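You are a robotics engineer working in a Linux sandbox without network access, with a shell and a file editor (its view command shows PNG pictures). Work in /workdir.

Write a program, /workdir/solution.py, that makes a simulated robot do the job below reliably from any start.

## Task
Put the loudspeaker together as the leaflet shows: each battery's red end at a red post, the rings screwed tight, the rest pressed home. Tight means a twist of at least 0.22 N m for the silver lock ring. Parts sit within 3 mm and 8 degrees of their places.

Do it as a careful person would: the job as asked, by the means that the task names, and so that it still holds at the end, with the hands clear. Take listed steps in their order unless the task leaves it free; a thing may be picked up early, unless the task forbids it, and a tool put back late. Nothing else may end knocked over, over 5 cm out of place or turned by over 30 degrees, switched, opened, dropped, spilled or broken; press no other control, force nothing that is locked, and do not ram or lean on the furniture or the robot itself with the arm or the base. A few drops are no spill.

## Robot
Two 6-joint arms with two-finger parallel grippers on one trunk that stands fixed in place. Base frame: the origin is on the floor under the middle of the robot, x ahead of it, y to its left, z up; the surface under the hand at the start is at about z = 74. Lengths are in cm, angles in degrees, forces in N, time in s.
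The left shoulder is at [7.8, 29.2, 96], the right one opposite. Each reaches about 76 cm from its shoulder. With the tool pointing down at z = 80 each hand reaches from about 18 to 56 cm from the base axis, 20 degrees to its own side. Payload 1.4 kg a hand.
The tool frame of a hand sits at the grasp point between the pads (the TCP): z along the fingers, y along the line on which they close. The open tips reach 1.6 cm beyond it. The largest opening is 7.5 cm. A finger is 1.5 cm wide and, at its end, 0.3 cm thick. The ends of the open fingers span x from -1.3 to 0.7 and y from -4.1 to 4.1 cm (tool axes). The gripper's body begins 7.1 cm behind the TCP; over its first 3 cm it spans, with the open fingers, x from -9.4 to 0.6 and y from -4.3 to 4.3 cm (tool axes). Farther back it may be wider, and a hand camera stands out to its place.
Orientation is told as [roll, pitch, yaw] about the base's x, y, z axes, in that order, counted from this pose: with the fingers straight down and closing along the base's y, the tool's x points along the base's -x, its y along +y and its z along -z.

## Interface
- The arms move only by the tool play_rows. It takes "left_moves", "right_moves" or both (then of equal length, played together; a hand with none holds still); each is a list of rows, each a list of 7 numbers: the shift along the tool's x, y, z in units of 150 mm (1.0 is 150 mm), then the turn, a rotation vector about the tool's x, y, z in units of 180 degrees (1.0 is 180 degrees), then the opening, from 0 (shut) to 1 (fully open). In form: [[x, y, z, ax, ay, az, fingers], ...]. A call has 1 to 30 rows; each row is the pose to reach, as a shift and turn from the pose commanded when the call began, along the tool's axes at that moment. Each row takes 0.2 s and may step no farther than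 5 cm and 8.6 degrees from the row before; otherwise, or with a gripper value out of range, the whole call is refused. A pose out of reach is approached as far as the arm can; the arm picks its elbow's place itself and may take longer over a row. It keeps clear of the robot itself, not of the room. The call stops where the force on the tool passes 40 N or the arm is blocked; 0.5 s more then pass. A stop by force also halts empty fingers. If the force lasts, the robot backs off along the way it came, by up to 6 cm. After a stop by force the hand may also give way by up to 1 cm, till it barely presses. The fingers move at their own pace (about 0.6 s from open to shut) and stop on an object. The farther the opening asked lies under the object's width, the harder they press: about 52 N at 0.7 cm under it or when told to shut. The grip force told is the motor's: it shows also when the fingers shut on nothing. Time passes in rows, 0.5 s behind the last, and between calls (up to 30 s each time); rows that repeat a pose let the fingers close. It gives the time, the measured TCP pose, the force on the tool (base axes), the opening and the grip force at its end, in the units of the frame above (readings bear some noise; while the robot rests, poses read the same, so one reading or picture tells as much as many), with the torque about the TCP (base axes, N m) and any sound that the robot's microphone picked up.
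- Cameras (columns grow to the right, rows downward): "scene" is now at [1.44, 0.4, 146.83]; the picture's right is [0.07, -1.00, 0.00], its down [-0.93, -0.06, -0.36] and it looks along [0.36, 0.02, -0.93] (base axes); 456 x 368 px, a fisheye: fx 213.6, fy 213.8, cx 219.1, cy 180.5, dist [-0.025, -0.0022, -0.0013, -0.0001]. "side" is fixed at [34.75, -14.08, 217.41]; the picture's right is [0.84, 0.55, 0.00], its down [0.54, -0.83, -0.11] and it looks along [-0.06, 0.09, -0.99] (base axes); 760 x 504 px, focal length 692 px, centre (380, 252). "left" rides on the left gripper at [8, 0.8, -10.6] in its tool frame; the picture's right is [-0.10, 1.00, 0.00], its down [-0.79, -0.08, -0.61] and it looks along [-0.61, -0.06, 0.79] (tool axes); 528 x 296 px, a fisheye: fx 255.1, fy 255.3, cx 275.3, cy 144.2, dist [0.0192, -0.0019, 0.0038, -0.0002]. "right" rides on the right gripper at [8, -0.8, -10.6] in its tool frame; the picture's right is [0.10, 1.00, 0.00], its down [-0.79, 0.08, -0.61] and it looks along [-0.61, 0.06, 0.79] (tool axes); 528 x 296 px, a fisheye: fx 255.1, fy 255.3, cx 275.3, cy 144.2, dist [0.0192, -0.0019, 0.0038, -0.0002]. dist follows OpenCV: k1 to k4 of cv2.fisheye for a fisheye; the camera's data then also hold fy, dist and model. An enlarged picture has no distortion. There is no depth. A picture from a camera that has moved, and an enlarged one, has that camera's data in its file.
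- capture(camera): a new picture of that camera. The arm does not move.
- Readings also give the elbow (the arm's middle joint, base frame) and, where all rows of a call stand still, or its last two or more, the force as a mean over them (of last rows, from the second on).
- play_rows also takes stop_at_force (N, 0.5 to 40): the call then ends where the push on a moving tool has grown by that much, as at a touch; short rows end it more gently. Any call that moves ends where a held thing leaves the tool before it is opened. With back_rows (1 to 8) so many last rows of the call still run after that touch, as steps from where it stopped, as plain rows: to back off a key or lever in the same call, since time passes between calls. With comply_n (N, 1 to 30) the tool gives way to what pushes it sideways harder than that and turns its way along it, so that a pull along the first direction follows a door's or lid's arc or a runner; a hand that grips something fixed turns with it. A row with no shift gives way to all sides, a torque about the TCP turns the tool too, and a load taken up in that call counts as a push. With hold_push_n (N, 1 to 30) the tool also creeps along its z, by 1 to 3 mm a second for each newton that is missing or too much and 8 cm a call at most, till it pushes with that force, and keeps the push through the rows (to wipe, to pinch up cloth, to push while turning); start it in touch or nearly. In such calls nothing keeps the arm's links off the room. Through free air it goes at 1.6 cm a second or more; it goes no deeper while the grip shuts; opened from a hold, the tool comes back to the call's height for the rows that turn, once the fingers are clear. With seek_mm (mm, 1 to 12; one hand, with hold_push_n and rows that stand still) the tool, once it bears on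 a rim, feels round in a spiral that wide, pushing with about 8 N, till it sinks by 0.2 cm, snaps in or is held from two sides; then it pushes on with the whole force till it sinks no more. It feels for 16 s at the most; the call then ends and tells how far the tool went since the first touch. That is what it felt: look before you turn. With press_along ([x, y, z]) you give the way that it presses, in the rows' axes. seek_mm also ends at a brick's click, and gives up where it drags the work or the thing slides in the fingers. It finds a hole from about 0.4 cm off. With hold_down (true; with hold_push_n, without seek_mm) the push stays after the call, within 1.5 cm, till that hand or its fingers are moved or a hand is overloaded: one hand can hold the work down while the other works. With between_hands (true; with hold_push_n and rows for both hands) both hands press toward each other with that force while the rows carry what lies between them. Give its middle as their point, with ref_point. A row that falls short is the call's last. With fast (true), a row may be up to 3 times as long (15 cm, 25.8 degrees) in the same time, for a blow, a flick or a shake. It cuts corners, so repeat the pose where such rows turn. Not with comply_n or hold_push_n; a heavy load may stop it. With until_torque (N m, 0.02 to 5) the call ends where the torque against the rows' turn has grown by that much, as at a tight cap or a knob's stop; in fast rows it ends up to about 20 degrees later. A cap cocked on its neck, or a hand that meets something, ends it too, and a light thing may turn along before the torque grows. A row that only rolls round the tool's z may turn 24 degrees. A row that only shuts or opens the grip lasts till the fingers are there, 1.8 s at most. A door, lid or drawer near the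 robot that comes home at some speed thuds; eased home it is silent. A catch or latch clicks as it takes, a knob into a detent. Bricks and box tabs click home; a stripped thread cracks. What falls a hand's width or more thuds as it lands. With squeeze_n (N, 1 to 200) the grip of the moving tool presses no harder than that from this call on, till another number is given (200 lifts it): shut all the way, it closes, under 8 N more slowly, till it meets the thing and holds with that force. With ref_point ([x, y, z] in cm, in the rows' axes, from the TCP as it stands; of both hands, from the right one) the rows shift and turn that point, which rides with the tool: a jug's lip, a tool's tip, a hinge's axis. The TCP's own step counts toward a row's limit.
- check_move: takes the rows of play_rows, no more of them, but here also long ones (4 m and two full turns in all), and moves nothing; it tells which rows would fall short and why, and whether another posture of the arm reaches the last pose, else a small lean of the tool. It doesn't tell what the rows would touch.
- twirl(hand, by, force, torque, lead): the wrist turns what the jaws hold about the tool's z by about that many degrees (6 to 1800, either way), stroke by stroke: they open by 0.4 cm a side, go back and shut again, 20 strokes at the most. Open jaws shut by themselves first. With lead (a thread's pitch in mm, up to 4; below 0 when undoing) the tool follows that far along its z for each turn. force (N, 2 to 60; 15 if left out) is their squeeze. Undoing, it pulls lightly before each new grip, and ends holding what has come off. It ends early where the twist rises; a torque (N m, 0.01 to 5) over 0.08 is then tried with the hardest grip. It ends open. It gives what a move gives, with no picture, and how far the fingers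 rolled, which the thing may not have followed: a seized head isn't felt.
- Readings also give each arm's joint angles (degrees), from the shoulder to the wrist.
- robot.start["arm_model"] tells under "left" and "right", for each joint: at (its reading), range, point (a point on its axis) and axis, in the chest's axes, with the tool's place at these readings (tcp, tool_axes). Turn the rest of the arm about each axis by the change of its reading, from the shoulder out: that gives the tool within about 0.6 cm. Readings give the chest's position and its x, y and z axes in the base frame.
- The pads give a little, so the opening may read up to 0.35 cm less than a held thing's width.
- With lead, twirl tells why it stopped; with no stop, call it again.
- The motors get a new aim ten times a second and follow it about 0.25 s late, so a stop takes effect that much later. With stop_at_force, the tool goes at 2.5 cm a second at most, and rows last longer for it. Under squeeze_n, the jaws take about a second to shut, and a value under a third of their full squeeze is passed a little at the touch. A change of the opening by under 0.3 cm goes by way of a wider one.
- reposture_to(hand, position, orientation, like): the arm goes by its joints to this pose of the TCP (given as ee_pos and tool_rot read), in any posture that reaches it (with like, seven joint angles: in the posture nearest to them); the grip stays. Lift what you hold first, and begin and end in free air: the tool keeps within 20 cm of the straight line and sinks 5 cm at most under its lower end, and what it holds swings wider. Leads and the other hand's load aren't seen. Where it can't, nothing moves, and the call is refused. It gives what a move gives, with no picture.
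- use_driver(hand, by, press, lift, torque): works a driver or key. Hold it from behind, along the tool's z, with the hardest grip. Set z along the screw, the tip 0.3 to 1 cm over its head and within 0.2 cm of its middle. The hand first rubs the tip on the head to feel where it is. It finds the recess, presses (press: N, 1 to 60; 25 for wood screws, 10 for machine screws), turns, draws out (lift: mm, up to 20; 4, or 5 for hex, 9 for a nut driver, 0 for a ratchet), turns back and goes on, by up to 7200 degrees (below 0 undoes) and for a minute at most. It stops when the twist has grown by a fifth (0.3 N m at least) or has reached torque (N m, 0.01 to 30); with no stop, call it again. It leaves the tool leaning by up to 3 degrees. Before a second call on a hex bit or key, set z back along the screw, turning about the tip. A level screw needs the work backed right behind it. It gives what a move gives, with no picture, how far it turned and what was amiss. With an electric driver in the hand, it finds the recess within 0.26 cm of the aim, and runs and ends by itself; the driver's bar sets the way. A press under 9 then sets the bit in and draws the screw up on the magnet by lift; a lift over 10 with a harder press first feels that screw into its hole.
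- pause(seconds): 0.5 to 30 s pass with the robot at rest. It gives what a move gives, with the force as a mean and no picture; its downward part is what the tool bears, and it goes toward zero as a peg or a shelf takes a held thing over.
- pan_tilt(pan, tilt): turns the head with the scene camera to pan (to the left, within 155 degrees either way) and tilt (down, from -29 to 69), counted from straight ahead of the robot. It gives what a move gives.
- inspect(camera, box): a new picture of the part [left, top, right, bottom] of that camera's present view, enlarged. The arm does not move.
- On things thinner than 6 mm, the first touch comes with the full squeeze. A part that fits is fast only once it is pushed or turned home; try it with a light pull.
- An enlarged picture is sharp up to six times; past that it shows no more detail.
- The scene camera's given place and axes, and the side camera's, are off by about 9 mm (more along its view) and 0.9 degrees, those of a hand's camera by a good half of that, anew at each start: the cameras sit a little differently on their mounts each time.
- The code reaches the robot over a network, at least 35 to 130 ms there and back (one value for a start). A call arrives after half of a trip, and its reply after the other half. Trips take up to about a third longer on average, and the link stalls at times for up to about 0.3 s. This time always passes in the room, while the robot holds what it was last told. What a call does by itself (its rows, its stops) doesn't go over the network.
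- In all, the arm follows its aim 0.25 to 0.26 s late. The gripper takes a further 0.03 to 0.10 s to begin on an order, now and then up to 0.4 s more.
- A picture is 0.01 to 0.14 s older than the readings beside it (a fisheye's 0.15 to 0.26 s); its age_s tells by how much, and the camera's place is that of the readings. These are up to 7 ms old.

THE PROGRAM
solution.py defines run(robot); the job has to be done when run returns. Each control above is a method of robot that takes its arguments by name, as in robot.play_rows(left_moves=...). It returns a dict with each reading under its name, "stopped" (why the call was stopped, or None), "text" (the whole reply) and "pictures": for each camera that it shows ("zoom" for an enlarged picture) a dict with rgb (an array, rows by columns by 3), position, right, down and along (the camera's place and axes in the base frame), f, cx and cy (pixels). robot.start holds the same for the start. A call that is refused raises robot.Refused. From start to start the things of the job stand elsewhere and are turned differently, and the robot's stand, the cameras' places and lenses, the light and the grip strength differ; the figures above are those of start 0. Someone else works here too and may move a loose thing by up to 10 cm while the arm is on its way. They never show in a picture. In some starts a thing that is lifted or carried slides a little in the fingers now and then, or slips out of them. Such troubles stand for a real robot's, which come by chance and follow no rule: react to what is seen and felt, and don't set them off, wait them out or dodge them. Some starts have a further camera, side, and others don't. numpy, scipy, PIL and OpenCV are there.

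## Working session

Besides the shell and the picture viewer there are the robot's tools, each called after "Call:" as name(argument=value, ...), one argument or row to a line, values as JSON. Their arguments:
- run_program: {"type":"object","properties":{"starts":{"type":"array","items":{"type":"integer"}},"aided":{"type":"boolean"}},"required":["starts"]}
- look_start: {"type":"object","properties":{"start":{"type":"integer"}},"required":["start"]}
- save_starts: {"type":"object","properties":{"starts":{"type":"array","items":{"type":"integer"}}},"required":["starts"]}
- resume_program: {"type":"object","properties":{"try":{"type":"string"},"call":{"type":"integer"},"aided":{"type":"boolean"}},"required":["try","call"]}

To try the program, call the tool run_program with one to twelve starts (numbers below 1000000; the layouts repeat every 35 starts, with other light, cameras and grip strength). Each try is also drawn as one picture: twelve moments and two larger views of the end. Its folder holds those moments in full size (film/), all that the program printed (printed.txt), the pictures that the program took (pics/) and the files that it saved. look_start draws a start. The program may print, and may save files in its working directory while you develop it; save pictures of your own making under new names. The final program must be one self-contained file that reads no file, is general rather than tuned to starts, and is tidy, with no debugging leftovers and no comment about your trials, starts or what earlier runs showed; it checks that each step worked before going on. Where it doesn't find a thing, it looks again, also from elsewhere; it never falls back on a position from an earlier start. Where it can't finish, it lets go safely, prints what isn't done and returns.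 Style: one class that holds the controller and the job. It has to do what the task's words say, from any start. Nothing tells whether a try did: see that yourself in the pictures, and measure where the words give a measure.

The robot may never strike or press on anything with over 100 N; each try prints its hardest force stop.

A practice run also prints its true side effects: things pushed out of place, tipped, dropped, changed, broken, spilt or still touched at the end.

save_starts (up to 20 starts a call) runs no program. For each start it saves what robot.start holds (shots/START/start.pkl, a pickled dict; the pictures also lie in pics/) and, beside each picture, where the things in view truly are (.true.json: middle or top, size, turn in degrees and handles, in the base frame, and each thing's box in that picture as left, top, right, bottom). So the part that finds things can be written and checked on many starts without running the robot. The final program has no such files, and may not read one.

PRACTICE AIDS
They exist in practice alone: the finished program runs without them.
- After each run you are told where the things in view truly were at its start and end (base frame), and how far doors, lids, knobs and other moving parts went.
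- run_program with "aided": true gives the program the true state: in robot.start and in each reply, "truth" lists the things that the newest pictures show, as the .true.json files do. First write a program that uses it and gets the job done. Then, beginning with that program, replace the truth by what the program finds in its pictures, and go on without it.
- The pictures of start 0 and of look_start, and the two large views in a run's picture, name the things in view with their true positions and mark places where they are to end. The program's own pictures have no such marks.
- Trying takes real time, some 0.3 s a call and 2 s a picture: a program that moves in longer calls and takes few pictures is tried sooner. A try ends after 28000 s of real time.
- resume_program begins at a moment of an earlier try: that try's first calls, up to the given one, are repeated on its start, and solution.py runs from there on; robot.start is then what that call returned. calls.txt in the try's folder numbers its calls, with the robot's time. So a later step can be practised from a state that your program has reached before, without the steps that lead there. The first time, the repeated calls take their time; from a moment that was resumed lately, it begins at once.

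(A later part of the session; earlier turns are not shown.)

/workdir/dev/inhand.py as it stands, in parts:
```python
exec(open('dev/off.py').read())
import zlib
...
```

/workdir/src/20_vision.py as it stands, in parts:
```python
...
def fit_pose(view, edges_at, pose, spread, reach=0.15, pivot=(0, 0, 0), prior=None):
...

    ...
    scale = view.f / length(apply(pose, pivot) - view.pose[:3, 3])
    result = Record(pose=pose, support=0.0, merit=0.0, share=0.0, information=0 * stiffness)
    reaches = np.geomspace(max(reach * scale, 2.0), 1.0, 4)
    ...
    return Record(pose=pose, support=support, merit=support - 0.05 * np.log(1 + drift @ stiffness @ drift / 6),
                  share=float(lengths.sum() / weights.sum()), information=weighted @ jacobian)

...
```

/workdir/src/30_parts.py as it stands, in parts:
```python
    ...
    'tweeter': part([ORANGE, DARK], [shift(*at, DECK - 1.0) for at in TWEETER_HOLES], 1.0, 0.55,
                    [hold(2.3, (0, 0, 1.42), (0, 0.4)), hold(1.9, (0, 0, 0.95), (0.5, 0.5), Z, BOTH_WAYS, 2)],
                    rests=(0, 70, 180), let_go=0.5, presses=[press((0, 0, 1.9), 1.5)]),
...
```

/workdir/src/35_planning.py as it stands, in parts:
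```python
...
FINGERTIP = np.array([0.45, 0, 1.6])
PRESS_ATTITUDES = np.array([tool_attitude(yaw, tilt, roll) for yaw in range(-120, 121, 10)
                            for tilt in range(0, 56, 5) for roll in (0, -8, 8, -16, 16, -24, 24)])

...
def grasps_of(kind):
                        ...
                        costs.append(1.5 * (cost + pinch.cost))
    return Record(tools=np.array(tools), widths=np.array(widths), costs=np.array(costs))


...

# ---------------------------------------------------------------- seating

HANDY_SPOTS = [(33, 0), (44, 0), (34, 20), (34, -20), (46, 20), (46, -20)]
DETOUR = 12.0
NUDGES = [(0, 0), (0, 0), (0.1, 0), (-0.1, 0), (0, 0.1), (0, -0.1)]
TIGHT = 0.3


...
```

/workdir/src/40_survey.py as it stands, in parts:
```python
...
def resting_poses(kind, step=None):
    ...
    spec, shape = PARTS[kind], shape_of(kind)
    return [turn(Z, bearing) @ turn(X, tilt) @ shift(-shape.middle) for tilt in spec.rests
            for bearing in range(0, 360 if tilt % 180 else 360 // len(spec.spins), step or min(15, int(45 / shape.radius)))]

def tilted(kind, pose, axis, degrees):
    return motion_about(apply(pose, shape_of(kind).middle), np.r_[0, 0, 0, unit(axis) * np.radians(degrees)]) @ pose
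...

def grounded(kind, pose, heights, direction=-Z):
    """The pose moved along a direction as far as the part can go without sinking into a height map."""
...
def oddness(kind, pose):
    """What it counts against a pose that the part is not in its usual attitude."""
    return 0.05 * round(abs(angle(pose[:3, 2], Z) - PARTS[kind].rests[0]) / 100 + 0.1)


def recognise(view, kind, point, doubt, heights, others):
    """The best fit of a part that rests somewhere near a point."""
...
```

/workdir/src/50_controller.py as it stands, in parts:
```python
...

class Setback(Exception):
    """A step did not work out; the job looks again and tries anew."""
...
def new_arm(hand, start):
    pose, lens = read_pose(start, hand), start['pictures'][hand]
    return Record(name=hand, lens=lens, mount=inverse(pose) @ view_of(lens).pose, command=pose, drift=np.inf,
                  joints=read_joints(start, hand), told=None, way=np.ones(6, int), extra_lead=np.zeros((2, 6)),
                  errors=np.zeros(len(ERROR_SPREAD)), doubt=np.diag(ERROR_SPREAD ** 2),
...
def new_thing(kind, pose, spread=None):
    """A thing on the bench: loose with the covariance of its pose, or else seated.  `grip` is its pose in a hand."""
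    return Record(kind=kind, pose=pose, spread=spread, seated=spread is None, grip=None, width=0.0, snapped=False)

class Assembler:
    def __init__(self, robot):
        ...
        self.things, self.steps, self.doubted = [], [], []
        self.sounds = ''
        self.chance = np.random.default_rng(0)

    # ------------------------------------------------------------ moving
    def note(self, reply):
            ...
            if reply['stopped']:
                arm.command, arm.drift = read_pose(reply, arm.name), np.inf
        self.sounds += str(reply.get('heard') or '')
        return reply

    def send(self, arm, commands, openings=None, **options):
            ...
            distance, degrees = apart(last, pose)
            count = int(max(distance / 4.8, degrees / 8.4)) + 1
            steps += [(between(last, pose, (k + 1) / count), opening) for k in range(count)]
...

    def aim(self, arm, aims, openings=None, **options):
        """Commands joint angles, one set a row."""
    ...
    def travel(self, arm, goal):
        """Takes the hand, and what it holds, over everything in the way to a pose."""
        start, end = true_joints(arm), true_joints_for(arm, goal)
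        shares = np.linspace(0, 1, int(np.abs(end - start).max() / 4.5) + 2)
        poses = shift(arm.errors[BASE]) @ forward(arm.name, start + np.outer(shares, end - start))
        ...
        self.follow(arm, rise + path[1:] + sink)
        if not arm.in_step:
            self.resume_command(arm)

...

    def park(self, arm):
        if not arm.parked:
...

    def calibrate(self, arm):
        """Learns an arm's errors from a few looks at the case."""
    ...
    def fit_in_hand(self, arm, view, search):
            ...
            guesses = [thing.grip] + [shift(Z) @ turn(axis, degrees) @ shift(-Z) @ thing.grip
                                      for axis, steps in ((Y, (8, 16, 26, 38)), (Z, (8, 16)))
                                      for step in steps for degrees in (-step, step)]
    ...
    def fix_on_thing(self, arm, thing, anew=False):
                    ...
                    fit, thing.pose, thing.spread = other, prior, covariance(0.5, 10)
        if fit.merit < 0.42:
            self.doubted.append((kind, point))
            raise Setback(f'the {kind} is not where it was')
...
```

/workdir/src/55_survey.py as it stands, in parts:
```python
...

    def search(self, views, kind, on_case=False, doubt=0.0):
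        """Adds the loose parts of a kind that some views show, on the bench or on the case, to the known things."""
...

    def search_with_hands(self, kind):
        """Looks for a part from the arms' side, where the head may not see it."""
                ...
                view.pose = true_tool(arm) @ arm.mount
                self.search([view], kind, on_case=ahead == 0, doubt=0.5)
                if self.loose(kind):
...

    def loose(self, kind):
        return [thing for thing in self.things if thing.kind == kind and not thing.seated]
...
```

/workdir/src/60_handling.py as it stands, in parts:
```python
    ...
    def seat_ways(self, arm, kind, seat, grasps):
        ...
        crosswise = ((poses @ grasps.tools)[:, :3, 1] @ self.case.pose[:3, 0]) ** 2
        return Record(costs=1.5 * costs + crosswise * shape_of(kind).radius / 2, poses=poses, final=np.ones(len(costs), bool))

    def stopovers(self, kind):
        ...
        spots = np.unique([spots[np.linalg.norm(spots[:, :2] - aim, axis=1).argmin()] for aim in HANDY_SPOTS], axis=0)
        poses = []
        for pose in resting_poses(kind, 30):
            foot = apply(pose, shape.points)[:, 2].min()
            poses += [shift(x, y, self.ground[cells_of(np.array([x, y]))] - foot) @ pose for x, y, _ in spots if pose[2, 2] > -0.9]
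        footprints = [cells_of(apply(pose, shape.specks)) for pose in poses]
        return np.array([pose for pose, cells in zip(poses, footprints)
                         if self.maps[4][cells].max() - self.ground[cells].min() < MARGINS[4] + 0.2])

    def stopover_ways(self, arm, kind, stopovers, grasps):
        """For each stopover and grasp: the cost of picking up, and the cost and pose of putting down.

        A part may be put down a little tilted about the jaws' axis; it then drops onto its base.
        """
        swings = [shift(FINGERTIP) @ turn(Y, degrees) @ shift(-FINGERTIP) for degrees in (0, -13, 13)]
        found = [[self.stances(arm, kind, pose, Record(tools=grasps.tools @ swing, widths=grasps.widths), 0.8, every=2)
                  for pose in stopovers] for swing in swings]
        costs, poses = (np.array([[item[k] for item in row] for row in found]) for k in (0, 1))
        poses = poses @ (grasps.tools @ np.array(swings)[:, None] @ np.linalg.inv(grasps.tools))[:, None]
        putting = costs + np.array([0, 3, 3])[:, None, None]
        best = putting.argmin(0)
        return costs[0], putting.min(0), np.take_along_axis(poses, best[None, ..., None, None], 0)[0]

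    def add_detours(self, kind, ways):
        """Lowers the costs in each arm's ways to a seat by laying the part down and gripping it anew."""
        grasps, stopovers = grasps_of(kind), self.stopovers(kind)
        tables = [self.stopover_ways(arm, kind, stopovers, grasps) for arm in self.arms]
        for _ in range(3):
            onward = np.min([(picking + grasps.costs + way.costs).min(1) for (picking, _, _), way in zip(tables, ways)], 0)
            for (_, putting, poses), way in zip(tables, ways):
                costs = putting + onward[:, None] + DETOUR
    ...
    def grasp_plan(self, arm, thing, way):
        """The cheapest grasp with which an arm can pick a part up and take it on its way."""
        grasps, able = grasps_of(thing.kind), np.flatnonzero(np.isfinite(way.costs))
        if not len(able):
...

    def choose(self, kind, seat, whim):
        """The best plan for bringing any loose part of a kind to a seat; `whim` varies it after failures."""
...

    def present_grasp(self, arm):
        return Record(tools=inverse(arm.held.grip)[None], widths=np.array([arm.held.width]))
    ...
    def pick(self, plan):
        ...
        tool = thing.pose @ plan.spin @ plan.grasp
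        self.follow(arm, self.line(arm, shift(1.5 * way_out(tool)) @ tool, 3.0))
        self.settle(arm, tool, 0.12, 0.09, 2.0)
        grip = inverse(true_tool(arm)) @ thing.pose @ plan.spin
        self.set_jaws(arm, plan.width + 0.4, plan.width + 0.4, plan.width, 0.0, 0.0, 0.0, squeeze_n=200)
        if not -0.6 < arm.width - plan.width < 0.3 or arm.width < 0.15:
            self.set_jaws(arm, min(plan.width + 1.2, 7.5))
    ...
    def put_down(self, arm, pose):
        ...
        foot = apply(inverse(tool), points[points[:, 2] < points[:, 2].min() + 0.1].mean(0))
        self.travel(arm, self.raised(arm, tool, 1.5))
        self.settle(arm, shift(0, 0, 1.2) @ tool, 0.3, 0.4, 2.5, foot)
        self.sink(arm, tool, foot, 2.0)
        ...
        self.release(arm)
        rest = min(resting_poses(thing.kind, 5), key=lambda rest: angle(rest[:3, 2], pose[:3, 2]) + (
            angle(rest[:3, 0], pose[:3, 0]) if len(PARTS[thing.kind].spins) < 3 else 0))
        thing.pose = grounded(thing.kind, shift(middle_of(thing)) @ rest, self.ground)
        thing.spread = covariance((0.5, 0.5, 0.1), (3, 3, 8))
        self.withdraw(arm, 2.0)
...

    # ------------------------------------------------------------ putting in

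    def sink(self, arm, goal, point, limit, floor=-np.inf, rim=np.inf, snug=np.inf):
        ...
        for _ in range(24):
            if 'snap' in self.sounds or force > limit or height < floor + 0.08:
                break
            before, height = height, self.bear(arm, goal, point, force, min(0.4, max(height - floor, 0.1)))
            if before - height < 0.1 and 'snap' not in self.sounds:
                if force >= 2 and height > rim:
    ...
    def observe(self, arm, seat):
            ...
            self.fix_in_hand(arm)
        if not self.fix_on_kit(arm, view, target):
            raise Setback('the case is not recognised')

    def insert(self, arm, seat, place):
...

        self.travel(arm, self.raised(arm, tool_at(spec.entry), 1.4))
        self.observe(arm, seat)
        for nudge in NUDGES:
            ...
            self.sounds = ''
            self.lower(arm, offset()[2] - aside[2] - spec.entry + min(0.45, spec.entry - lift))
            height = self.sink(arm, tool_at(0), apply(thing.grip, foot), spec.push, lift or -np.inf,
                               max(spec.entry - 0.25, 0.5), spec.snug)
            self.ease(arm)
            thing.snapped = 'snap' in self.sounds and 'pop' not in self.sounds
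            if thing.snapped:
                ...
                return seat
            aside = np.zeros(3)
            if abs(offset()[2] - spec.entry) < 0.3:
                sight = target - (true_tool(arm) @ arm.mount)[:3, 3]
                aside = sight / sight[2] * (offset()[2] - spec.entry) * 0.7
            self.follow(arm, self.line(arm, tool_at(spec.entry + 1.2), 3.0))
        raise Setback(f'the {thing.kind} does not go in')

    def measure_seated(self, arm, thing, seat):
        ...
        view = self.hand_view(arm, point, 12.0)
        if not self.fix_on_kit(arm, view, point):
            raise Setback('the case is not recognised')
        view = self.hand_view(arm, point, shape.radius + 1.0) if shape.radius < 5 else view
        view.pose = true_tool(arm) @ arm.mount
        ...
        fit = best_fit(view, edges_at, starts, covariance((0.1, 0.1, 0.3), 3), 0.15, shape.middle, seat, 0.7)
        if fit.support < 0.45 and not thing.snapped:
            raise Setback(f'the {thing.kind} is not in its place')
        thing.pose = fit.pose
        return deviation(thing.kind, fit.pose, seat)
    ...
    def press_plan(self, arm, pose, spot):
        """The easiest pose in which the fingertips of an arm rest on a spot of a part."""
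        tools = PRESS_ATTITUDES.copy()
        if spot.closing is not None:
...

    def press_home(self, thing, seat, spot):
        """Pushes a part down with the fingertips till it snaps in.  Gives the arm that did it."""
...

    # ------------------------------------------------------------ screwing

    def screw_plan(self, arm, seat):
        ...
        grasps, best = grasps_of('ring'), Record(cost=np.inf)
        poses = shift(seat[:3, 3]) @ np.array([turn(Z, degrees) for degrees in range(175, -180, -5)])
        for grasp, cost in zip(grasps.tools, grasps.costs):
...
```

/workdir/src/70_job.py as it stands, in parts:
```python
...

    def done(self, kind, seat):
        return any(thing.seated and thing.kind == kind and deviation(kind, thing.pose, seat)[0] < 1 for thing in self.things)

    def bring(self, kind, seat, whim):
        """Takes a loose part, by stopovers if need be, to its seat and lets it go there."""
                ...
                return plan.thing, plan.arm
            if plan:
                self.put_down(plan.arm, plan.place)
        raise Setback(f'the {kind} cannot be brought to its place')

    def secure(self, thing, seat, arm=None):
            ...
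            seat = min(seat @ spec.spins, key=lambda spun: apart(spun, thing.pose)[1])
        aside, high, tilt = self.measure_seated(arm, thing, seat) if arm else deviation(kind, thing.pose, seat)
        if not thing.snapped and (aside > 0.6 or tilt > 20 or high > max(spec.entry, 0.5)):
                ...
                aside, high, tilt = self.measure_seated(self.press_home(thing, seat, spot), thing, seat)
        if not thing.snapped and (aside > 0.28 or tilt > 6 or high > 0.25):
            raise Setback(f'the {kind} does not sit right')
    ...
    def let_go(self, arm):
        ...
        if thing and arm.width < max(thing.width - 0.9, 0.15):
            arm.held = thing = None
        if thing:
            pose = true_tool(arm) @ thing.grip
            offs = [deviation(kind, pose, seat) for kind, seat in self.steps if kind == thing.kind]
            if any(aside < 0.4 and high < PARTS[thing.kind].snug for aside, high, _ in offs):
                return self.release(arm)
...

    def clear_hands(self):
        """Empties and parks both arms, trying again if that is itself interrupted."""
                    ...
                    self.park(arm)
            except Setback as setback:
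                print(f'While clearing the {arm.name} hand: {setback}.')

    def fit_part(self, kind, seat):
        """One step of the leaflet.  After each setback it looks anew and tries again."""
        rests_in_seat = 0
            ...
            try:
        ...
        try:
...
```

```bash
cd /workdir; cat > /tmp/e.py <<'E'
import sys; sys.path.insert(0,'/workdir/dev')
from sub import *
C='src/50_controller.py'
between(C,"            count = int(max(distance / 4.8","    def aim(",'''            count = int(max(distance / 4.8, degrees / 8.2)) + 1
            steps += [(between(last, pose, (k + 1) / count), opening) for k in range(count)]
            last = pose
        while steps:
            rows = []
            while steps and len(rows) < 30:
                row = untwist(inverse(arm.command) @ steps[0][0]) / ROW_UNITS
                if rows and (length(row[3:]) > 0.9 or length(row[3:] - rows[-1][3:6]) > 8.5 / 180):
                    break
                last, arm.opening = steps.pop(0)
                rows.append([*row.tolist(), min(max(float(arm.opening) / 7.5, 0.0), 1.0)])
            arm.command, arm.unchecked = last, arm.unchecked + 1
            reply = self.note(self.robot.play_rows(**{arm.name + '_moves': rows}, **options))
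            if reply['stopped'] or 'out of reach' in reply['text']:
                arm.command, arm.unchecked = read_pose(reply, arm.name), np.inf
                return False
        return True

''')
sub(C,"command=pose, drift=np.inf,","command=pose, unchecked=np.inf,")
sub(C,"told=None,","told=start[hand + '_joint angles'],")
sub(C,"arm.command, arm.drift = read_pose","arm.command, arm.unchecked = read_pose")
sub(C,"class Setback(Exception):","ROW_UNITS = np.repeat([15, np.pi], 3)\n\n\nclass Setback(Exception):")
sub(C,'''        start, end = true_joints(arm), true_joints_for(arm, goal)
''','''        self.renew_command(arm)
        start, end = true_joints(arm), true_joints_for(arm, goal)
''')
between(C,"        if not arm.in_step:\n","    def park(",'''
    def renew_command(self, arm):
        """Sets the commanded pose outright after a stop or many calls, since rows only add to it."""
        if arm.unchecked > 12:
            angles = Rotation.from_matrix((arm.command @ TOOL_DOWN)[:3, :3]).as_euler('xyz', degrees=True)
            try:
                reply = self.robot.reposture_to(hand=arm.name, position=arm.command[:3, 3].tolist(),
                                                orientation=angles.tolist(), like=list(arm.told))
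            except self.robot.Refused:
                return
            arm.unchecked = 0
            self.note(reply)

    def set_jaws(self, arm, *openings, **options):
        for _ in range(3):
            if self.send(arm, [arm.command] * (len(openings) + 1), [*openings, openings[-1]], **options):
                return

    def snap_heard(self):
        return self.sounds.rfind('snap') > self.sounds.rfind('pop')

''')
sub(C,"grip=None, width=0.0, snapped=False)","grip=None, width=0.0, snapped=False,\n                  twists=[])")
# flipped poses
sub(C,'''        if fit.merit < 0.42:
            self.doubted''','''        if anew and len(PARTS[kind].rests) > 2:
            over = motion_about(apply(fit.pose, shape.middle), np.r_[0, 0, 0, np.pi * fit.pose[:3, 0]])
            prior = shift(point - apply(thing.pose, shape.middle)) @ turned_over(kind, thing.pose)
            other = refined([turned_over(kind, fit.pose)], prior, total + covariance(0.1, 3))
            if evidence(other) > evidence(fit) + 0.3:
                fit, thing.pose = other, prior
        if fit.merit < 0.42:
            self.doubted''')
sub(C,'''            over = motion_about(apply(fit.pose, shape.middle), np.r_[0, 0, 0, np.pi * fit.pose[:3, 0]])
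            prior = shift(point - apply(thing.pose, shape.middle)) @ turned_over(kind, thing.pose)
            other = refined([turned_over(kind, fit.pose)], prior, total + covariance(0.1, 3))
            if evidence(other) > evidence(fit) + 0.3:
''','''            prior = turned_over(kind, thing.pose)
            other = refined([turned_over(kind, fit.pose)], prior, total + covariance(0.1, 3))
            if evidence(other) > evidence(fit):
''')
S='src/40_survey.py'
sub(S,"def grounded(",'''def turned_over(kind, pose):
    return tilted(kind, pose, pose[:3, 0], 180)


def evidence(fit):
    """The length of edge that speaks for a fit, less that which speaks against it."""
    return (fit.merit - 0.4) * fit.length


def grounded(''')
V='src/20_vision.py'
sub(V,"share=0.0, information","share=0.0, length=0.0, information")
sub(V,"share=float(lengths.sum() / weights.sum()), information","share=float(lengths.sum() / weights.sum()), length=float(lengths.sum()), information")

H='src/60_handling.py'
sub(H,'''        self.follow(arm, self.line(arm, shift(1.5 * way_out(tool)) @ tool, 3.0))
        self.settle(arm, tool, 0.12''','''        self.settle(arm, self.raised(arm, shift(2.0 * way_out(tool)) @ tool, 0), 0.28, 0.6, 4.0, tries=2)
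        self.settle(arm, tool, 0.12''')
sub(H,"if 'snap' in self.sounds or force","if self.snap_heard() or force")
sub(H,"< 0.1 and 'snap' not in self.sounds:","< 0.1 and not self.snap_heard():")
sub(H,'''        self.travel(arm, self.raised(arm, tool_at(spec.entry), 1.4))
''','''        self.sounds = ''
        self.travel(arm, self.raised(arm, tool_at(spec.entry), 1.4))
''')
sub(H,'''            self.sounds = ''
            self.lower(arm, offset()''','''            self.lower(arm, offset()''')
sub(H,"max(spec.entry - 0.25, 0.5), spec.snug)","max(spec.mouth - 0.25, 0.5), spec.snug)")
sub(H,"thing.snapped = 'snap' in self.sounds and 'pop' not in self.sounds","thing.snapped = self.snap_heard()")
sub(H,'''            aside = np.zeros(3)
            if abs(offset()[2] - spec.entry) < 0.3:
                sight = target - (true_tool(arm) @ arm.mount)[:3, 3]
                aside = sight / sight[2] * (offset()[2] - spec.entry) * 0.7
            self.follow(arm, self.line(arm, tool_at(spec.entry + 1.2), 3.0))
''','''            # The height at which the part stalled is known, so it tells the pictures' error along their sight.
            error = min(offset()[2] - spec.entry, offset()[2] - spec.mouth, key=abs)
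            sight = target - (true_tool(arm) @ arm.mount)[:3, 3]
            aside = sight / sight[2] * error * 0.7 * (abs(error) < 0.3)
            self.follow(arm, self.line(arm, tool_at(spec.entry + 1.2), 3.0))
            self.renew_command(arm)
''')
sub(H,'''        self.travel(arm, self.raised(arm, tool, 1.5))
        self.settle(arm, shift(0, 0, 1.2)''','''        self.sounds = ''
        self.travel(arm, self.raised(arm, tool, 1.5))
        self.settle(arm, shift(0, 0, 1.2)''')
sub(H,'''        if fit.support < 0.45 and not thing.snapped:
''','''        if fit.support < 0.45 and not thing.snapped:
            self.forget(thing)
''')
between(H,"    def press_home(","    # ------------------------------------------------------------ screwing",'''    def hover(self, thing, seat, spot):
        """Brings the handier arm's fingertips over a spot of a part in its seat.  Gives the plan for pressing there."""
        self.remap(without=thing)
        plan = min((self.press_plan(arm, seat, spot) for arm in self.arms), key=lambda plan: plan.cost)
        self.remap()
        if not np.isfinite(plan.cost):
            raise Setback(f'the {thing.kind} cannot be reached in its place')
        plan.proud = max(deviation(thing.kind, thing.pose, seat)[1], 0)
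        self.engage(plan.arm)
        plan.arm.opening = spot.opening
        self.travel(plan.arm, self.raised(plan.arm, plan.tool, plan.proud + 1.5))
        return plan

    def press_home(self, thing, seat, spot):
        """Pushes a part down with the fingertips till it snaps in.  Gives the arm that did it."""
        self.sounds = ''
        plan, point = self.hover(thing, seat, spot), apply(seat, spot.point)
        arm = plan.arm
        self.locate_hand(arm, self.hand_view(arm, point, 12), point)
        self.settle(arm, swung_up(arm, shift(0, 0, plan.proud) @ plan.tool, 0.7), 0.08, 0.35, 3, FINGERTIP)
        self.lower(arm, 1.1)
        self.sink(arm, plan.tool, FINGERTIP, 14, -0.7)
        self.ease(arm)
        thing.snapped |= self.snap_heard()
        self.withdraw(arm, 2.5)
        return arm

''')
between(H,"        poses = shift(seat[:3, 3]) @ np.array([turn(Z, degrees) for degrees in range(175",None,'''        poses = shift(seat[:3, 3]) @ np.array([turn(Z, degrees) for degrees in range(176, -180, -SCREW_STEP)])
        for grasp, cost in zip(grasps.tools, grasps.costs):
            if grasp[2, 2] < -0.55 and grasp[2, 0] < 0.05 and apply(grasp, FINGERTIP)[2] > 0.3:
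                costs = stance_cost(arm, self.maps, poses @ grasp, 5.6, 1.6)
                for count in range(4, 19):
                    runs = np.convolve(np.minimum(costs, 1e6), np.ones(count) / count, 'valid') + cost + 30 / count
                    if runs.min() + arm.parked < min(best.cost, 1e3):
                        tools = shift(0, 0, 0.2) @ poses[runs.argmin():][:count] @ grasp
                        best = Record(cost=runs.min() + arm.parked, arm=arm, tools=tools)
        return best

    def turn_ring(self, arm, tools, squeeze):
        """One stroke on a ring.  Gives the twist (N m) that the wrist bears at its end."""
        self.settle(arm, tools[0], 0.3, 0.25, 3, tries=1)
        self.set_jaws(arm, 0.0, 0.0, 0.0, 0.0, squeeze_n=squeeze)
        if not 5.0 < arm.width < 5.9:
            raise Setback('the grip on the ring missed')
        self.follow(arm, shift(0, 0, -0.15) @ tools[1:], rest=2, free=False)
        lag = solve_joints(arm.name, arm.command) - arm.joints - lead_of(arm, arm.joints, arm.way)
        self.ease(arm)
        self.set_jaws(arm, 7.2, 7.2)
        return lag[5] * STIFFNESS[5] / tools[-1][2, 2]

    def screw_tight(self, ring, seat):
        """Turns a ring till it is tight.  The light squeeze slips before the thread is in danger."""
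        self.remap(without=ring)
        plan = min((self.screw_plan(arm, seat) for arm in self.arms), key=lambda plan: plan.cost)
        self.remap()
        if not np.isfinite(plan.cost):
            raise Setback('the ring cannot be turned')
        arm, point, twists, squeeze = plan.arm, seat[:3, 3], ring.twists, RING_SQUEEZE
        self.engage(arm)
        arm.opening = 7.2
        for tool in plan.tools[-1], plan.tools[0]:
            self.travel(arm, self.raised(arm, tool, 2.2))
            self.locate_hand(arm, self.hand_view(arm, point, 12), point)
        for stroke in range(8 + 1100 // (SCREW_STEP * (len(plan.tools) - 1))):
            free = np.clip(np.median(twists[:3] or [0]), 0.05, 0.15)
            stiff = bool(twists) and twists[-1] > free + 0.13
            tools = plan.tools[:5] if stiff else plan.tools
            twists.append(self.turn_ring(arm, tools, squeeze))
            if stiff and min(twists[-2:]) > free + TIGHT:
                ring.snapped = True
                self.withdraw(arm, 2.5)
                return arm
            if twists[-1] < free + TIGHT and (stiff or stroke * SCREW_STEP * len(tools) > 1000):
                squeeze = min(squeeze * 1.2, 22)
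            self.follow(arm, tools[::-1], rest=1)
        raise Setback('the ring does not get tight')
''')
sub(H,'''        if not self.fix_on_kit(arm, view, target):
            raise Setback('the case is not recognised')
''','''        self.locate_hand(arm, view, target)
''')
sub(H,'''        if not self.fix_on_kit(arm, view, point):
            raise Setback('the case is not recognised')
''','''        self.locate_hand(arm, view, point)
''')
sub(C,"    def calibrate(self, arm):",'''    def locate_hand(self, arm, view, point):
        if not self.fix_on_kit(arm, view, point):
            raise Setback('the case is not recognised')

    def calibrate(self, arm):''')
sub('src/35_planning.py',"TIGHT = 0.3\n","SCREW_STEP, RING_SQUEEZE, TIGHT = 8, 13.0, 0.28\n")

J='src/70_job.py'
between(J,"        aside, high, tilt = self.measure_seated(arm, thing, seat) if arm","        if not thing.snapped and (aside > 0.28",'''        arm = arm or self.hover(thing, seat, press((0, 0, shape_of(kind).high[2] + 1.5), 4.0)).arm
        aside, high, tilt = self.measure_seated(arm, thing, seat)
        if not thing.snapped and (aside > 0.6 or tilt > 20 or high > max(spec.entry, 0.5)):
            raise Setback(f'the {kind} is not in its place')
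        if kind == 'ring' and not thing.snapped:
            aside, high, tilt = self.measure_seated(self.screw_tight(thing, seat), thing, seat)
        for count, spot in enumerate(list(spec.presses) * 2):
            if not thing.snapped and (count < len(spec.presses) or high > 0.12):
                aside, high, tilt = self.measure_seated(self.press_home(thing, seat, spot), thing, seat)
''')
between(J,"        rests_in_seat = 0\n","            except Setback as setback:\n                print(f'Setback","""        tries_in_seat = 0
        for attempt in range(14):
            try:
                if attempt or not self.loose(kind):
                    self.clear_hands()
                    if not self.lying_in(kind, seat):
                        self.survey(kind)
                thing, arm = self.lying_in(kind, seat), None
                tries_in_seat += bool(thing)
                if not thing or not (tries_in_seat % 4 or thing.twists):
                    thing, arm = self.bring(kind, seat, 0.7 * min(attempt, 3))
                return self.secure(thing, seat, arm)
""")
sub(J,"    def bring(",'''    def lying_in(self, kind, seat):
        """The part, if any, that is in a seat but not yet made fast."""
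        return next((thing for thing in self.loose(kind) if nearly_seated(kind, thing.pose, seat)), None)

    def bring(''')
sub(J,"""                self.things = [other for other in self.things if other is not thing]
""","""                self.forget(thing)
""")
sub(J,"""            arm.held = thing = None
""","""            self.forget(thing)
            arm.held = thing = None
""")
sub('src/55_survey.py',"    def loose(self, kind):",'''    def forget(self, thing):
        self.things = [other for other in self.things if other is not thing]

    def loose(self, kind):''')
E
python3 /tmp/e.py; ./mk.sh; grep -n "in_step\|resume_command" src/* dev/*.py; sed -n 1,124p src/10_geometry.py | grep -n "^def \|^class \|^[A-Z]" | tr '\n' ';' | cut -c1-1500
```

```text
3:Lengths are in cm and angles in degrees.  A pose is a 4 x 4 matrix.;14:X, Y, Z = np.eye(3);19:def turn(axis, degrees):;24:def twist(six):;32:def untwist(pose):;36:def shift(*vector):;42:def inverse(pose):;49:def apply(pose, points):;53:def placed(pose, point):;58:def unit(vectors):;63:def length(vector):;67:def angle(a, b):;71:def swing(a, b):;79:def heading(vector):;83:def wrap(degrees):;87:def apart(a, b):;93:def between(a, b, share):;97:def thinned(points, gap):;103:def motion_about(point, six):;108:def motion_between(pivot, before, after):;113:def covariance(shifts, turns):;119:VOXEL = 0.05;120:AIR, DARK, LIGHT, TEAL, BLUE, PURPLE, RED, ORANGE, YELLOW, METAL, GROUND = range(11);121:PALETTE = np.array([(np.nan,) * 3, (55, 55, 55), (190, 190, 185), (25, 110, 110), (110, 130, 195), (100, 55, 150),;
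```

```bash
cd /workdir; export OMP_NUM_THREADS=1 OPENBLAS_NUM_THREADS=1; (timeout 500 python3 dev/t7.py 0 1 2 3 4 5 6 7 8 9 > /tmp/o1 2>&1 & timeout 500 python3 dev/t7.py 10 11 12 13 14 15 16 17 18 19 > /tmp/o2 2>&1; wait); cat /tmp/o1 /tmp/o2
```

```text
0 [47.2  5.2] 
1 [57.2  0.2] tweeter [ 9.1  -3.8  -0.16] r66 tilt 0 early 5 late inf
     tube [12.4  -2.8  -0.16] r69 tilt 81 early inf late inf
     bumper [ 10.  -11.9   0.5] r64 tilt 0 early 6 late 8
2 [57.2  5.2] 
3 [62.2  0.2] ring [  8.5  -25.2    0.66] r65 tilt 18 early 7 late 3
     tweeter [10.5  28.   -0.16] r67 tilt 0 early 5 late 5
     tube [6.8 7.8 1.1] r67 tilt 0 early 3 late inf
     bumper [ 7.3 -8.8  1.6] r67 tilt 0 early 4 late 5
4 [57.2  0.2] bumper [  9.2  -13.3    1.16] r63 tilt 15 early 5 late 9
5 [47.2 -4.8] 
6 [47.2  0.2] 
7 [42.2  0.2] 
8 [57.2  5.2] grille [ 7.1 -9.3  0.5] r64 tilt 0 early 4 late inf
9 [52.2  5.2] knob [ 9.6  -4.4  -0.36] r63 tilt 0 early 4 late 6
10 [52.2  0.2] tweeter [10.8   3.8  -0.16] r63 tilt 0 early 2 late 4
11 [57.2  0.2] grille [8.2  5.6  0.26] r64 tilt 23 early 8 late 13
     bumper [ 7.4 -7.2  1.6] r63 tilt 0 early 3 late 4
12 [47.2  5.2] battery [-24.    7.4  -0.2] r24 tilt 90 early 9 late 9
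13 [62.2 10.2] woofer [ 9.5 10.5  0.2] r66 tilt 0 early 4 late 5
     bumper [10.9 25.8  0.5] r67 tilt 0 early inf late inf
14 [57.2 -4.8] bumper [ 11.1 -20.2  -0.3] r63 tilt 90 early inf late inf
15 [47.2 -4.8] 
16 [47.2 -4.8] 
17 [47.2 -9.8] 
18 [57.2 -4.8] bumper [9.3 8.6 0.5] r66 tilt 0 early 3 late 5
19 [57.2  5.2] 
```

```bash
cd /workdir; export OMP_NUM_THREADS=1 OPENBLAS_NUM_THREADS=1; cat > /tmp/e.py <<'E'
import sys; sys.path.insert(0,'/workdir/dev')
from sub import *
G='src/35_planning.py'
sub(G,"costs=np.array(costs))\n","costs=np.array(costs), rough=False)\n")
sub(G,"# ---------------------------------------------------------------- seating",'''def facing_axes(kind, closings):
    """For directions in a part's frame, the nearest ones along which jaws lie flat on it."""
    sideways = closings * [1, 1, 0]
    if len(PARTS[kind].spins) < 3:
        sideways *= np.abs(sideways) == np.abs(sideways).max(-1, keepdims=True)
    endwise = np.abs(closings[..., 2:]) > np.linalg.norm(sideways, axis=-1, keepdims=True)
    return unit(np.where(endwise, closings * Z, sideways))


def rough_grasps(arm, thing):
    """Grasps with the jaws askew to a part, for one that lies where no square grasp reaches."""
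    shape = shape_of(thing.kind)
    size, top = shape.high - shape.low, apply(thing.pose, shape.points)[:, 2].max()
    lengthwise = np.eye(3)[size.argmax()] * (size.max() - np.median(size)) / 2
    aims = apply(thing.pose, shape.middle + np.outer((0, -1, 1), lengthwise))
    aims = np.vstack([aims, np.maximum(aims, [-np.inf, -np.inf, top - 0.55])])
    tools = np.vstack([shift(aim) @ ATTITUDES @ shift(-0.1, 0, -1.3) for aim in aims])
    costs = np.repeat([6, 7, 7, 7.5, 8.5, 8.5], len(ATTITUDES))
    postures, tools = posture_cost(arm, tools), inverse(thing.pose) @ tools
    closings = tools[:, :3, 1]
    skew = np.degrees(np.arccos(np.sum(closings * facing_axes(thing.kind, closings), 1).clip(0, 1)))
    costs = costs + (skew / 16) ** 2
    best = np.argsort(postures + costs)[:min(600, np.isfinite(postures).sum())]
    tools, costs = tools[best], costs[best]
    local = np.einsum('nji,npj->npi', tools[:, :3, :3], shape.specks - tools[:, None, :3, 3])
    sides = np.where(depth_in_finger(local) > -0.25, local[..., 1], np.nan)
    low, high = np.fmin.reduce(sides, 1), np.fmax.reduce(sides, 1)
    tools[:, :3, 3] += tools[:, :3, 1] * (low + high)[:, None] / 2
    fits = high - low < 6.2
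    return Record(tools=tools[fits], widths=np.ceil(5 * (high - low)[fits]) / 5, costs=costs[fits], rough=True)


def squared(kind, grip):
    """The pose of a part in the hand once the jaws have turned it square to them."""
    face = grip[:3, :3] @ facing_axes(kind, grip[1, :3])
    grip = shift(Z) @ swing(face, Y) @ shift(-Z) @ grip
    return shift(0, -apply(grip, shape_of(kind).middle)[1], 0) @ grip


# ---------------------------------------------------------------- seating''')
sub(G,'''PRESS_ATTITUDES = np.array([tool_attitude(yaw, tilt, roll) for yaw in range(-120, 121, 10)
                            for tilt''','''ATTITUDES = np.array([tool_attitude(yaw, tilt, roll) for yaw in range(-120, 121, 10)
                      for tilt''')
P='src/30_parts.py'
sub(P,"[hold(2.3, (0, 0, 1.42), (0, 0.4)), hold(1.9,","[hold(2.3, (0, 0, 1.42), (0, 0.4)), hold(1.6, (0, 0, 0.52), (0, 0.42), cost=2),\n                     hold(1.9,")
H='src/60_handling.py'
sub(H,"PRESS_ATTITUDES","ATTITUDES")
sub(H,"return Record(costs=1.5 * costs + crosswise * shape_of(kind).radius / 2, poses=poses, final=np.ones(len(costs), bool))",
"""costs = 1.5 * costs + crosswise * shape_of(kind).radius / 2
        return Record(grasps=grasps, costs=costs, poses=poses, final=np.ones(len(costs), bool))""")
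between(H,"        poses = []\n        for pose in resting_poses(kind, 30):","    def add_detours(",'''        poses = []
        for pose in resting_poses(kind, 30):
            foot = apply(pose, shape.points)[:, 2].min()
            if foot > -2.85:
                poses += [shift(x, y, self.ground[cells_of(np.array([x, y]))] - foot) @ pose for x, y, _ in spots]
        footprints = [cells_of(apply(pose, shape.specks)) for pose in poses]
        return np.array([pose for pose, cells in zip(poses, footprints)
                         if self.maps[4][cells].max() - self.ground[cells].min() < MARGINS[4] + 0.2])

    def stopover_ways(self, arm, thing, stopovers, grasps):
        """For each stopover and grasp: the cost of picking up, and the cost and pose of putting down.

        A part may be put down a little tilted about the jaws' axis, and one that lay on its head
        even more; it then drops onto its base or its side.
        """
        angles = np.array((0, -13, 13, -26, 26, -39, 39)[:7 if thing.pose[2, 2] < -0.6 else 3])
        swings = np.array([shift(FINGERTIP) @ turn(Y, degrees) @ shift(-FINGERTIP) for degrees in angles])
        found = [[self.stances(arm, thing.kind, pose, Record(tools=grasps.tools @ swung, widths=grasps.widths), 0.8, every=2)
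                  for pose in stopovers] for swung in swings]
        costs, poses = (np.array([[item[k] for item in row] for row in found]) for k in (0, 1))
        poses = poses @ (grasps.tools @ swings[:, None] @ np.linalg.inv(grasps.tools))[:, None]
        tilts, rests = np.degrees(np.arccos(poses[..., 2, 2].clip(-1, 1))), stopovers[:, None, 2, 2]
        topples = (np.abs(rests) < 0.9) & (poses[..., 2, 2] < rests - 0.2) & (tilts < 116)
        steep = np.abs(angles)[:, None, None]
        putting = np.where((steep < 20) | topples, costs + 3 * np.sqrt(steep / 13), np.inf) + 15 * (rests < -0.9)
        best = putting.argmin(0)
        return costs[0], putting.min(0), np.take_along_axis(poses, best[None, ..., None, None], 0)[0]

''')
between(H,"    def add_detours(","        for _ in range(3):",'''    def add_detours(self, thing, ways):
        """Lowers the costs in each arm's ways to a seat by laying the part down and gripping it anew."""
        grasps, stopovers = grasps_of(thing.kind), self.stopovers(thing.kind)
        stopovers = stopovers[stopovers[:, 2, 2] > -0.9]
        tables = [self.stopover_ways(arm, thing, stopovers, grasps) for arm in self.arms]
''')
sub(H,"grasps, able = grasps_of(thing.kind), np.flatnonzero","grasps, able = way.grasps, np.flatnonzero")
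between(H,"    def choose(","    def present_grasp(",'''    def best_plan(self, thing, ways):
        return min((self.grasp_plan(arm, thing, way) for arm, way in zip(self.arms, ways)), key=lambda plan: plan.cost)

    def fancies(self, grasps, whim):
        """Random extra costs that make other grasps come first after a failure."""
        return np.abs(np.sum(grasps.tools[:, :3, :3] * self.chance.normal(size=(3, 3)), (1, 2))) * whim

    def fetch_plan(self, thing, whim=0.0):
        """The easiest way to get hold of a part at all, in order to lay it down nearer."""
        self.remap(without=thing)
        plans = []
        for choices in [grasps_of(thing.kind)] * 2, [rough_grasps(arm, thing) for arm in self.arms]:
            plans.append(self.best_plan(thing, [Record(grasps=grasps, costs=self.fancies(grasps, whim), poses=[None] * len(grasps.costs),
                                                       final=np.zeros(len(grasps.costs), bool)) for grasps in choices]))
        return min(plans, key=lambda plan: plan.cost)

    def choose(self, kind, seat, whim):
        """The best plan for bringing any loose part of a kind to a seat; `whim` varies it after failures."""
        grasps, plans = grasps_of(kind), []
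        if not self.loose(kind):
            raise Setback(f'no {kind} is in sight')
        others = [other for name, other in self.steps if name == kind and other is not seat and not self.done(kind, other)]
        for thing in self.loose(kind):
            self.remap(without=thing)
            ways = [self.seat_ways(arm, kind, seat, grasps) for arm in self.arms]
            for way in ways:
                way.costs += self.fancies(grasps, whim)
            plan = self.best_plan(thing, ways)
            elsewhere = [self.best_plan(thing, [self.seat_ways(arm, kind, other, grasps) for arm in self.arms]).cost
                         for other in others]
            plan.thing, plan.ways, plan.regret = thing, ways, min(plan.cost, 35) - min([*elsewhere, 35])
            plans.append(plan)
        for plan in sorted(plans, key=lambda plan: plan.regret):
            if plan.cost > DETOUR + 8:
                fetch = self.fetch_plan(plan.thing, whim)
                if not np.isfinite(fetch.cost):
                    continue
                if not fetch.way.grasps.rough:
                    self.add_detours(plan.thing, plan.ways)
                    plan = self.best_plan(plan.thing, plan.ways)
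                return plan if plan.cost < fetch.cost + 6 * DETOUR else fetch
            return plan
        self.doubted += [(kind, middle_of(thing)) for thing in self.loose(kind)]
        raise Setback(f'the {kind} cannot be gripped as it lies')

    def shut_off_later(self, thing):
        """Tells whether a part will be much harder to reach once the steps before its own are done."""
        last = max(index for index, (kind, _) in enumerate(self.steps) if kind == thing.kind)
        built = [new_thing(kind, seat) for kind, seat in self.steps[:last]]
        gone = {kind for kind, _ in self.steps[:last]} - {thing.kind}
        others, costs = [other for other in self.things if other is not thing], []
        for things in others, built + [other for other in others if other.kind not in gone]:
            self.maps = relief(self.ground, things)
            costs.append(min(self.stances(arm, thing.kind, thing.pose, grasps_of(thing.kind), 1.2)[0].min() for arm in self.arms))
        self.remap()
        return costs[1] >= costs[0] + 3.5

''')
between(H,"        if not -0.6 < arm.width - plan.width","        self.remap()\n        self.withdraw(arm, 2.5)",'''        rough = plan.way.grasps.rough
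        if not max(plan.width - 0.6 - 2.5 * rough, 0.15) < arm.width < plan.width + 0.3 + 0.3 * rough:
            self.set_jaws(arm, min(plan.width + 1.2, 7.5))
            raise Setback(f'the grip on the {thing.kind} missed')
        arm.held, thing.width, thing.snapped = thing, arm.width + 0.15 if rough else plan.width, False
        thing.grip = squared(thing.kind, grip) if rough else shift(0, -(grip @ plan.grasp)[1, 3], 0) @ grip
''')
sub(H,"    # ------------------------------------------------------------ putting in",'''    def lay_down(self, arm):
        """Puts the held part on a handy spot, the right way up if the arm can."""
        thing, shape = arm.held, shape_of(arm.held.kind)
        self.remap()
        stopovers = self.stopovers(thing.kind)
        _, costs, poses = self.stopover_ways(arm, thing, stopovers, self.present_grasp(arm))
        costs = costs[:, 0] + 100 * np.array([oddness(thing.kind, pose) for pose in stopovers])
        if np.isfinite(costs.min()):
            return self.put_down(arm, poses[costs.argmin(), 0])
        # No rest suits the grip: the part goes down as it hangs from a hand in an easy posture.
        spots = np.unique(np.array([apply(pose, shape.middle) for pose in stopovers]).round(1), axis=0)
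        tools = np.vstack([shift(spot + Z) @ ATTITUDES[::7] @ shift(-apply(thing.grip, shape.middle)) for spot in spots])
        self.put_down(arm, tools[stance_cost(arm, self.maps, tools, thing.width, 0.8).argmin()] @ thing.grip)

    # ------------------------------------------------------------ putting in''')
sub(H,'''        rest = min(resting_poses(thing.kind, 5), key=lambda rest: angle(rest[:3, 2], pose[:3, 2]) + (
            angle(rest[:3, 0], pose[:3, 0]) if len(PARTS[thing.kind].spins) < 3 else 0))
        thing.pose = grounded(thing.kind, shift(middle_of(thing)) @ rest, self.ground)
''','''        thing.pose = grounded(thing.kind, shift(middle_of(thing)) @ nearest_rest(thing.kind, pose), self.ground)
''')
S='src/40_survey.py'
between(S,"    return [turn(Z, bearing) @ turn(X, tilt) @ shift(-shape.middle)","def tilted(",'''    lies = [turn(X, tilt) for tilt in spec.rests] + [turn(Y, 90)] * (len(spec.spins) == 2)
    return [turn(Z, bearing) @ lie @ shift(-shape.middle) for lie in lies
            for bearing in range(0, 360 if abs(lie[2, 2]) < 0.99 else 360 // len(spec.spins),
                                 step or min(15, int(45 / shape.radius)))]


def nearest_rest(kind, pose):
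    """The resting pose that is turned least from a pose."""
    return min(resting_poses(kind, 5), key=lambda rest: deviation(kind, rest, pose)[2])


''')
between(S,"    return 0.05 * round(","def recognise(",'''    degrees = abs(angle(pose[:3, 2], Z) - PARTS[kind].rests[0])
    return 0.05 * round(degrees / 100 + 0.1) + 0.15 * (kind in ('ring', 'grille') and 40 < degrees < 140)


''')
C='src/50_controller.py'
sub(C,"((Y, (8, 16, 26, 38)), (Z, (8, 16)))","((Y, (8, 16, 26, 38)), (Z, (8, 16, 26)), (X, (10, 20)))")
sub(C,"        self.sounds = ''\n        self.chance","        self.sounds, self.clock = '', 0.0\n        self.chance")
sub(C,"        self.sounds += str(reply.get('heard') or '')\n","        self.sounds, self.clock = self.sounds + str(reply.get('heard') or ''), reply['t']\n")

V='src/55_survey.py'
between(V,"    def search(","    def search_with_hands(",'''    def search(self, views, kind, on_case=False):
        """Fits of the parts of a kind that some views show on the bench or on the case."""
        shape, heights = shape_of(kind), self.resting_heights()
        views = [seen_from(view, view.pose) for view in views]
        screens = [thing for thing in self.things if on_case and thing.seated and thing.kind != kind]
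        for view in views:
            mask_convex(view, [apply(thing.pose, shape_of(thing.kind).specks) for thing in self.things
                               if not any(thing is screen for screen in screens)], 2)
        if on_case:
            places = apply(self.case.pose, [(0, y, 3.5) for y in np.arange(-10.5, 11, 3.5)])
        else:
            ahead, aside, _ = np.moveaxis(apply(inverse(self.case.pose), PLAN_GRID), -1, 0)
            allowed = (self.ground[cells_of(PLAN_GRID)] < MAT + 4) & (ahead > TABLE_EDGE) & (np.abs(aside) < 48)
            places = likely_places(views, kind, allowed)
        fits = []
        for rank, place in enumerate(places):
            view = max(views, key=lambda view: inset(view, place))
            if inset(view, place) > 0 and sum(fit.merit > 0.78 for fit in fits) < self.missing(kind):
                fit = recognise(view, kind, place, 2.8 if on_case else 1.0 + 0.4 * shape.radius, heights, screens)
                fit.middle = apply(fit.pose, shape.middle)
                doubts = sum(name == kind and length(point - fit.middle) < 2 for name, point in self.doubted)
                fit.merit -= min(0.17 * doubts, 0.35) + (0.08 if on_case else 0.015 * max(0, rank - 1))
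                fit.level = unevenness(kind, fit.pose, widened(heights, 1.0)) < 0.3
                twins = [other for other in fits if length(other.middle - fit.middle) < 2]
                fits = [other for other in fits if length(other.middle - fit.middle) >= 2]
                fits.append(max([fit, *twins], key=lambda fit: fit.merit))
        return fits

    def adopt(self, kind, fits, doubt=0.0):
        """Adds the best of some fits to the known things."""
        for fit in sorted(fits, key=lambda fit: -fit.merit)[:self.missing(kind)]:
            if fit.merit > 0.5:
                tilt = 1.5 if fit.level else 8
                self.things.append(new_thing(kind, fit.pose, covariance(doubt + 0.1 + 0.05 * tilt, (tilt, tilt, 4))))

    def search_bench(self, views, kinds=CLEAREST_FIRST, wanted=None):
        """Finds the missing parts on the bench; a wanted kind that is not plainly there also on the case."""
        for kind in kinds:
            if self.missing(kind):
                fits = self.search(views, kind)
                if kind == wanted and sum(fit.merit > 0.72 for fit in fits) < self.missing(kind):
                    fits += self.search([self.head_view(self.case.pose[:3, 3], 15)], kind, on_case=True)
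                self.adopt(kind, fits)

    def still_there(self, views, thing):
        view = max(views, key=lambda view: inset(view, middle_of(thing)))
        edges_at = part_edges(thing.kind, thing.pose, [self.case])
        fit = fit_pose(view, edges_at, thing.pose, covariance(0.15, 2), 0.2, shape_of(thing.kind).middle)
        return judged(view, thing.kind, fit).merit > 0.6

    def survey(self, wanted):
        """Looks anew at where the loose parts lie, and ever harder for a wanted kind."""
        views = self.bench_views()
        self.things = [thing for thing in self.things
                       if thing.seated or (thing.kind != wanted and self.still_there(views, thing))]
        self.search_bench(views, wanted=wanted)
        if not self.loose(wanted):
            self.things = [thing for thing in self.things if thing.seated]
            self.search_bench(views, (wanted, *CLEAREST_FIRST))
        self.remap()
        if not self.loose(wanted):
            self.search_with_hands(wanted)
        if not self.loose(wanted):
            self.doubted = []

''')
sub(V,"self.search([view], kind, on_case=ahead == 0, doubt=0.5)","self.adopt(kind, self.search([view], kind, on_case=ahead == 0), 0.5)")

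J='src/70_job.py'
sub(J,"    def done(self",'''    def fetch_early(self):
        """Lays those parts nearer that the growing assembly would shut off."""
        for attempt in range(6):
            behind = [thing for thing in self.things if not thing.seated and apply(inverse(self.case.pose), middle_of(thing))[0] > 2]
            plans = [self.fetch_plan(thing, 0.3 * attempt) for thing in behind if self.shut_off_later(thing)]
            plan = min(plans, key=lambda plan: plan.cost, default=None)
            if not plan or not np.isfinite(plan.cost):
                return
            try:
                if self.pick(plan):
                    self.lay_down(plan.arm)
            except Setback as setback:
                print(f'Setback: {setback}.')
                self.clear_hands()
                self.survey(plan.thing.kind)

    def done(self''')
sub(J,'''            if plan:
                self.put_down(plan.arm, plan.place)
''','''            if plan and plan.place is None:
                self.lay_down(plan.arm)
            elif plan:
                self.put_down(plan.arm, plan.place)
''')
between(J,"        if thing:\n            self.remap()\n","    def clear_hands(","""        if thing:
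            self.lay_down(arm)

""")
sub(J,"            self.prepare()\n","            self.prepare()\n            self.fetch_early()\n")
sub(J,"""        for attempt in range(14):
            try:
""","""        for attempt in range(14):
            if self.clock > PATIENCE:
                break
            try:
""")
sub(G,"DETOUR = 12.0\n","DETOUR = 12.0\nPATIENCE = 4500.0\n")
E
python3 /tmp/e.py; ./mk.sh; cat > dev/t5.py <<'E'
# plans (with early fetch and detours) for every step of some starts, from true poses
exec(open('dev/off.py').read())
def put(job,arm,pose):
    t=arm.held; t.pose=grounded(t.kind,shift(apply(pose,shape_of(t.kind).middle))@nearest_rest(t.kind,pose),job.ground)
    job.txt+=f'>({angle(pose[:3,2],Z):.0f}@{middle_of(t)[0]:.0f},{middle_of(t)[1]:.0f})'; t.grip=None; arm.held=None
def pick(job,p):
    t=p.thing; g=inverse(p.grasp); job.txt+=f' {t.kind[:4]*(p.place is None)}{p.arm.name[0]}{p.cost:.0f}'+('R '+attitude(t.pose@p.spin@p.grasp)+f' w{p.width}')*p.way.grasps.rough
    t.grip=squared(t.kind,g) if p.way.grasps.rough else g; t.width=p.width; p.arm.held=t; return p
Assembler.put_down=put; Assembler.pick=pick
for s in map(int,sys.argv[1:]):
    job=offline(s); job.txt=''; t0=time.time()
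    if s==1:
        t=[t for t in job.loose('tweeter') if middle_of(t)[0]>62][0]; t.pose=turned_over('tweeter',t.pose)
    job.fetch_early(); out=[job.txt+f' [{time.time()-t0:.0f}s]']
    for kind,seat in job.steps:
        t0=time.time(); job.txt=kind[:4]
        try:
            for k in range(5):
                p=job.pick(job.choose(kind,seat,0)); t=p.thing
                if p.final: break
                job.lay_down(p.arm) if p.place is None else job.put_down(p.arm,p.place)
        except Setback as e: job.txt+=' FAIL'; t=job.loose(kind)[0]
        t.seated=True; t.pose=seat; t.grip=None
        if '>' in job.txt or 'FAIL' in job.txt or p.cost>17: out.append(job.txt+(f' [{time.time()-t0:.0f}s]' if time.time()-t0>6 else ''))
    print(s,round(job.case.pose[0,3]),' | '.join(out),flush=True)
E
(timeout 550 python3 dev/t5.py 1 3 8 4 > /tmp/o1 2>&1 & timeout 550 python3 dev/t5.py 13 14 11 2 > /tmp/o2 2>&1; wait); cat /tmp/o1 /tmp/o2
```

```text
1 57  bumpr8>(0@49,-17) tweer11>(108@42,-16) [10s] | twee l42>(108@39,20) l13 [83s] | tube FAIL
3 62  tubel6>(0@45,20) [5s] | gril l22 [8s] | gril r20 | bump l39>(13@45,20) l12 [17s] | bump r18
8 57  grilr7>(0@36,-31) [3s]
4 57  bumpr6>(13@40,24) [2s]
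13 62  bumpl12R lean 40 roll -18 yaw 44 w2.6>(0@45,-15) [3s] | gril r19 | twee l19 | twee l22 [29s]
14 57  bumpr11R lean 40 roll 0 yaw -20 w4.2>(90@40,-28) [4s] | bump r24 [20s]
11 57  grill9>(90@43,23) [4s] | gril l36>(90@43,23) l22 [18s]
2 57  [1s]
```

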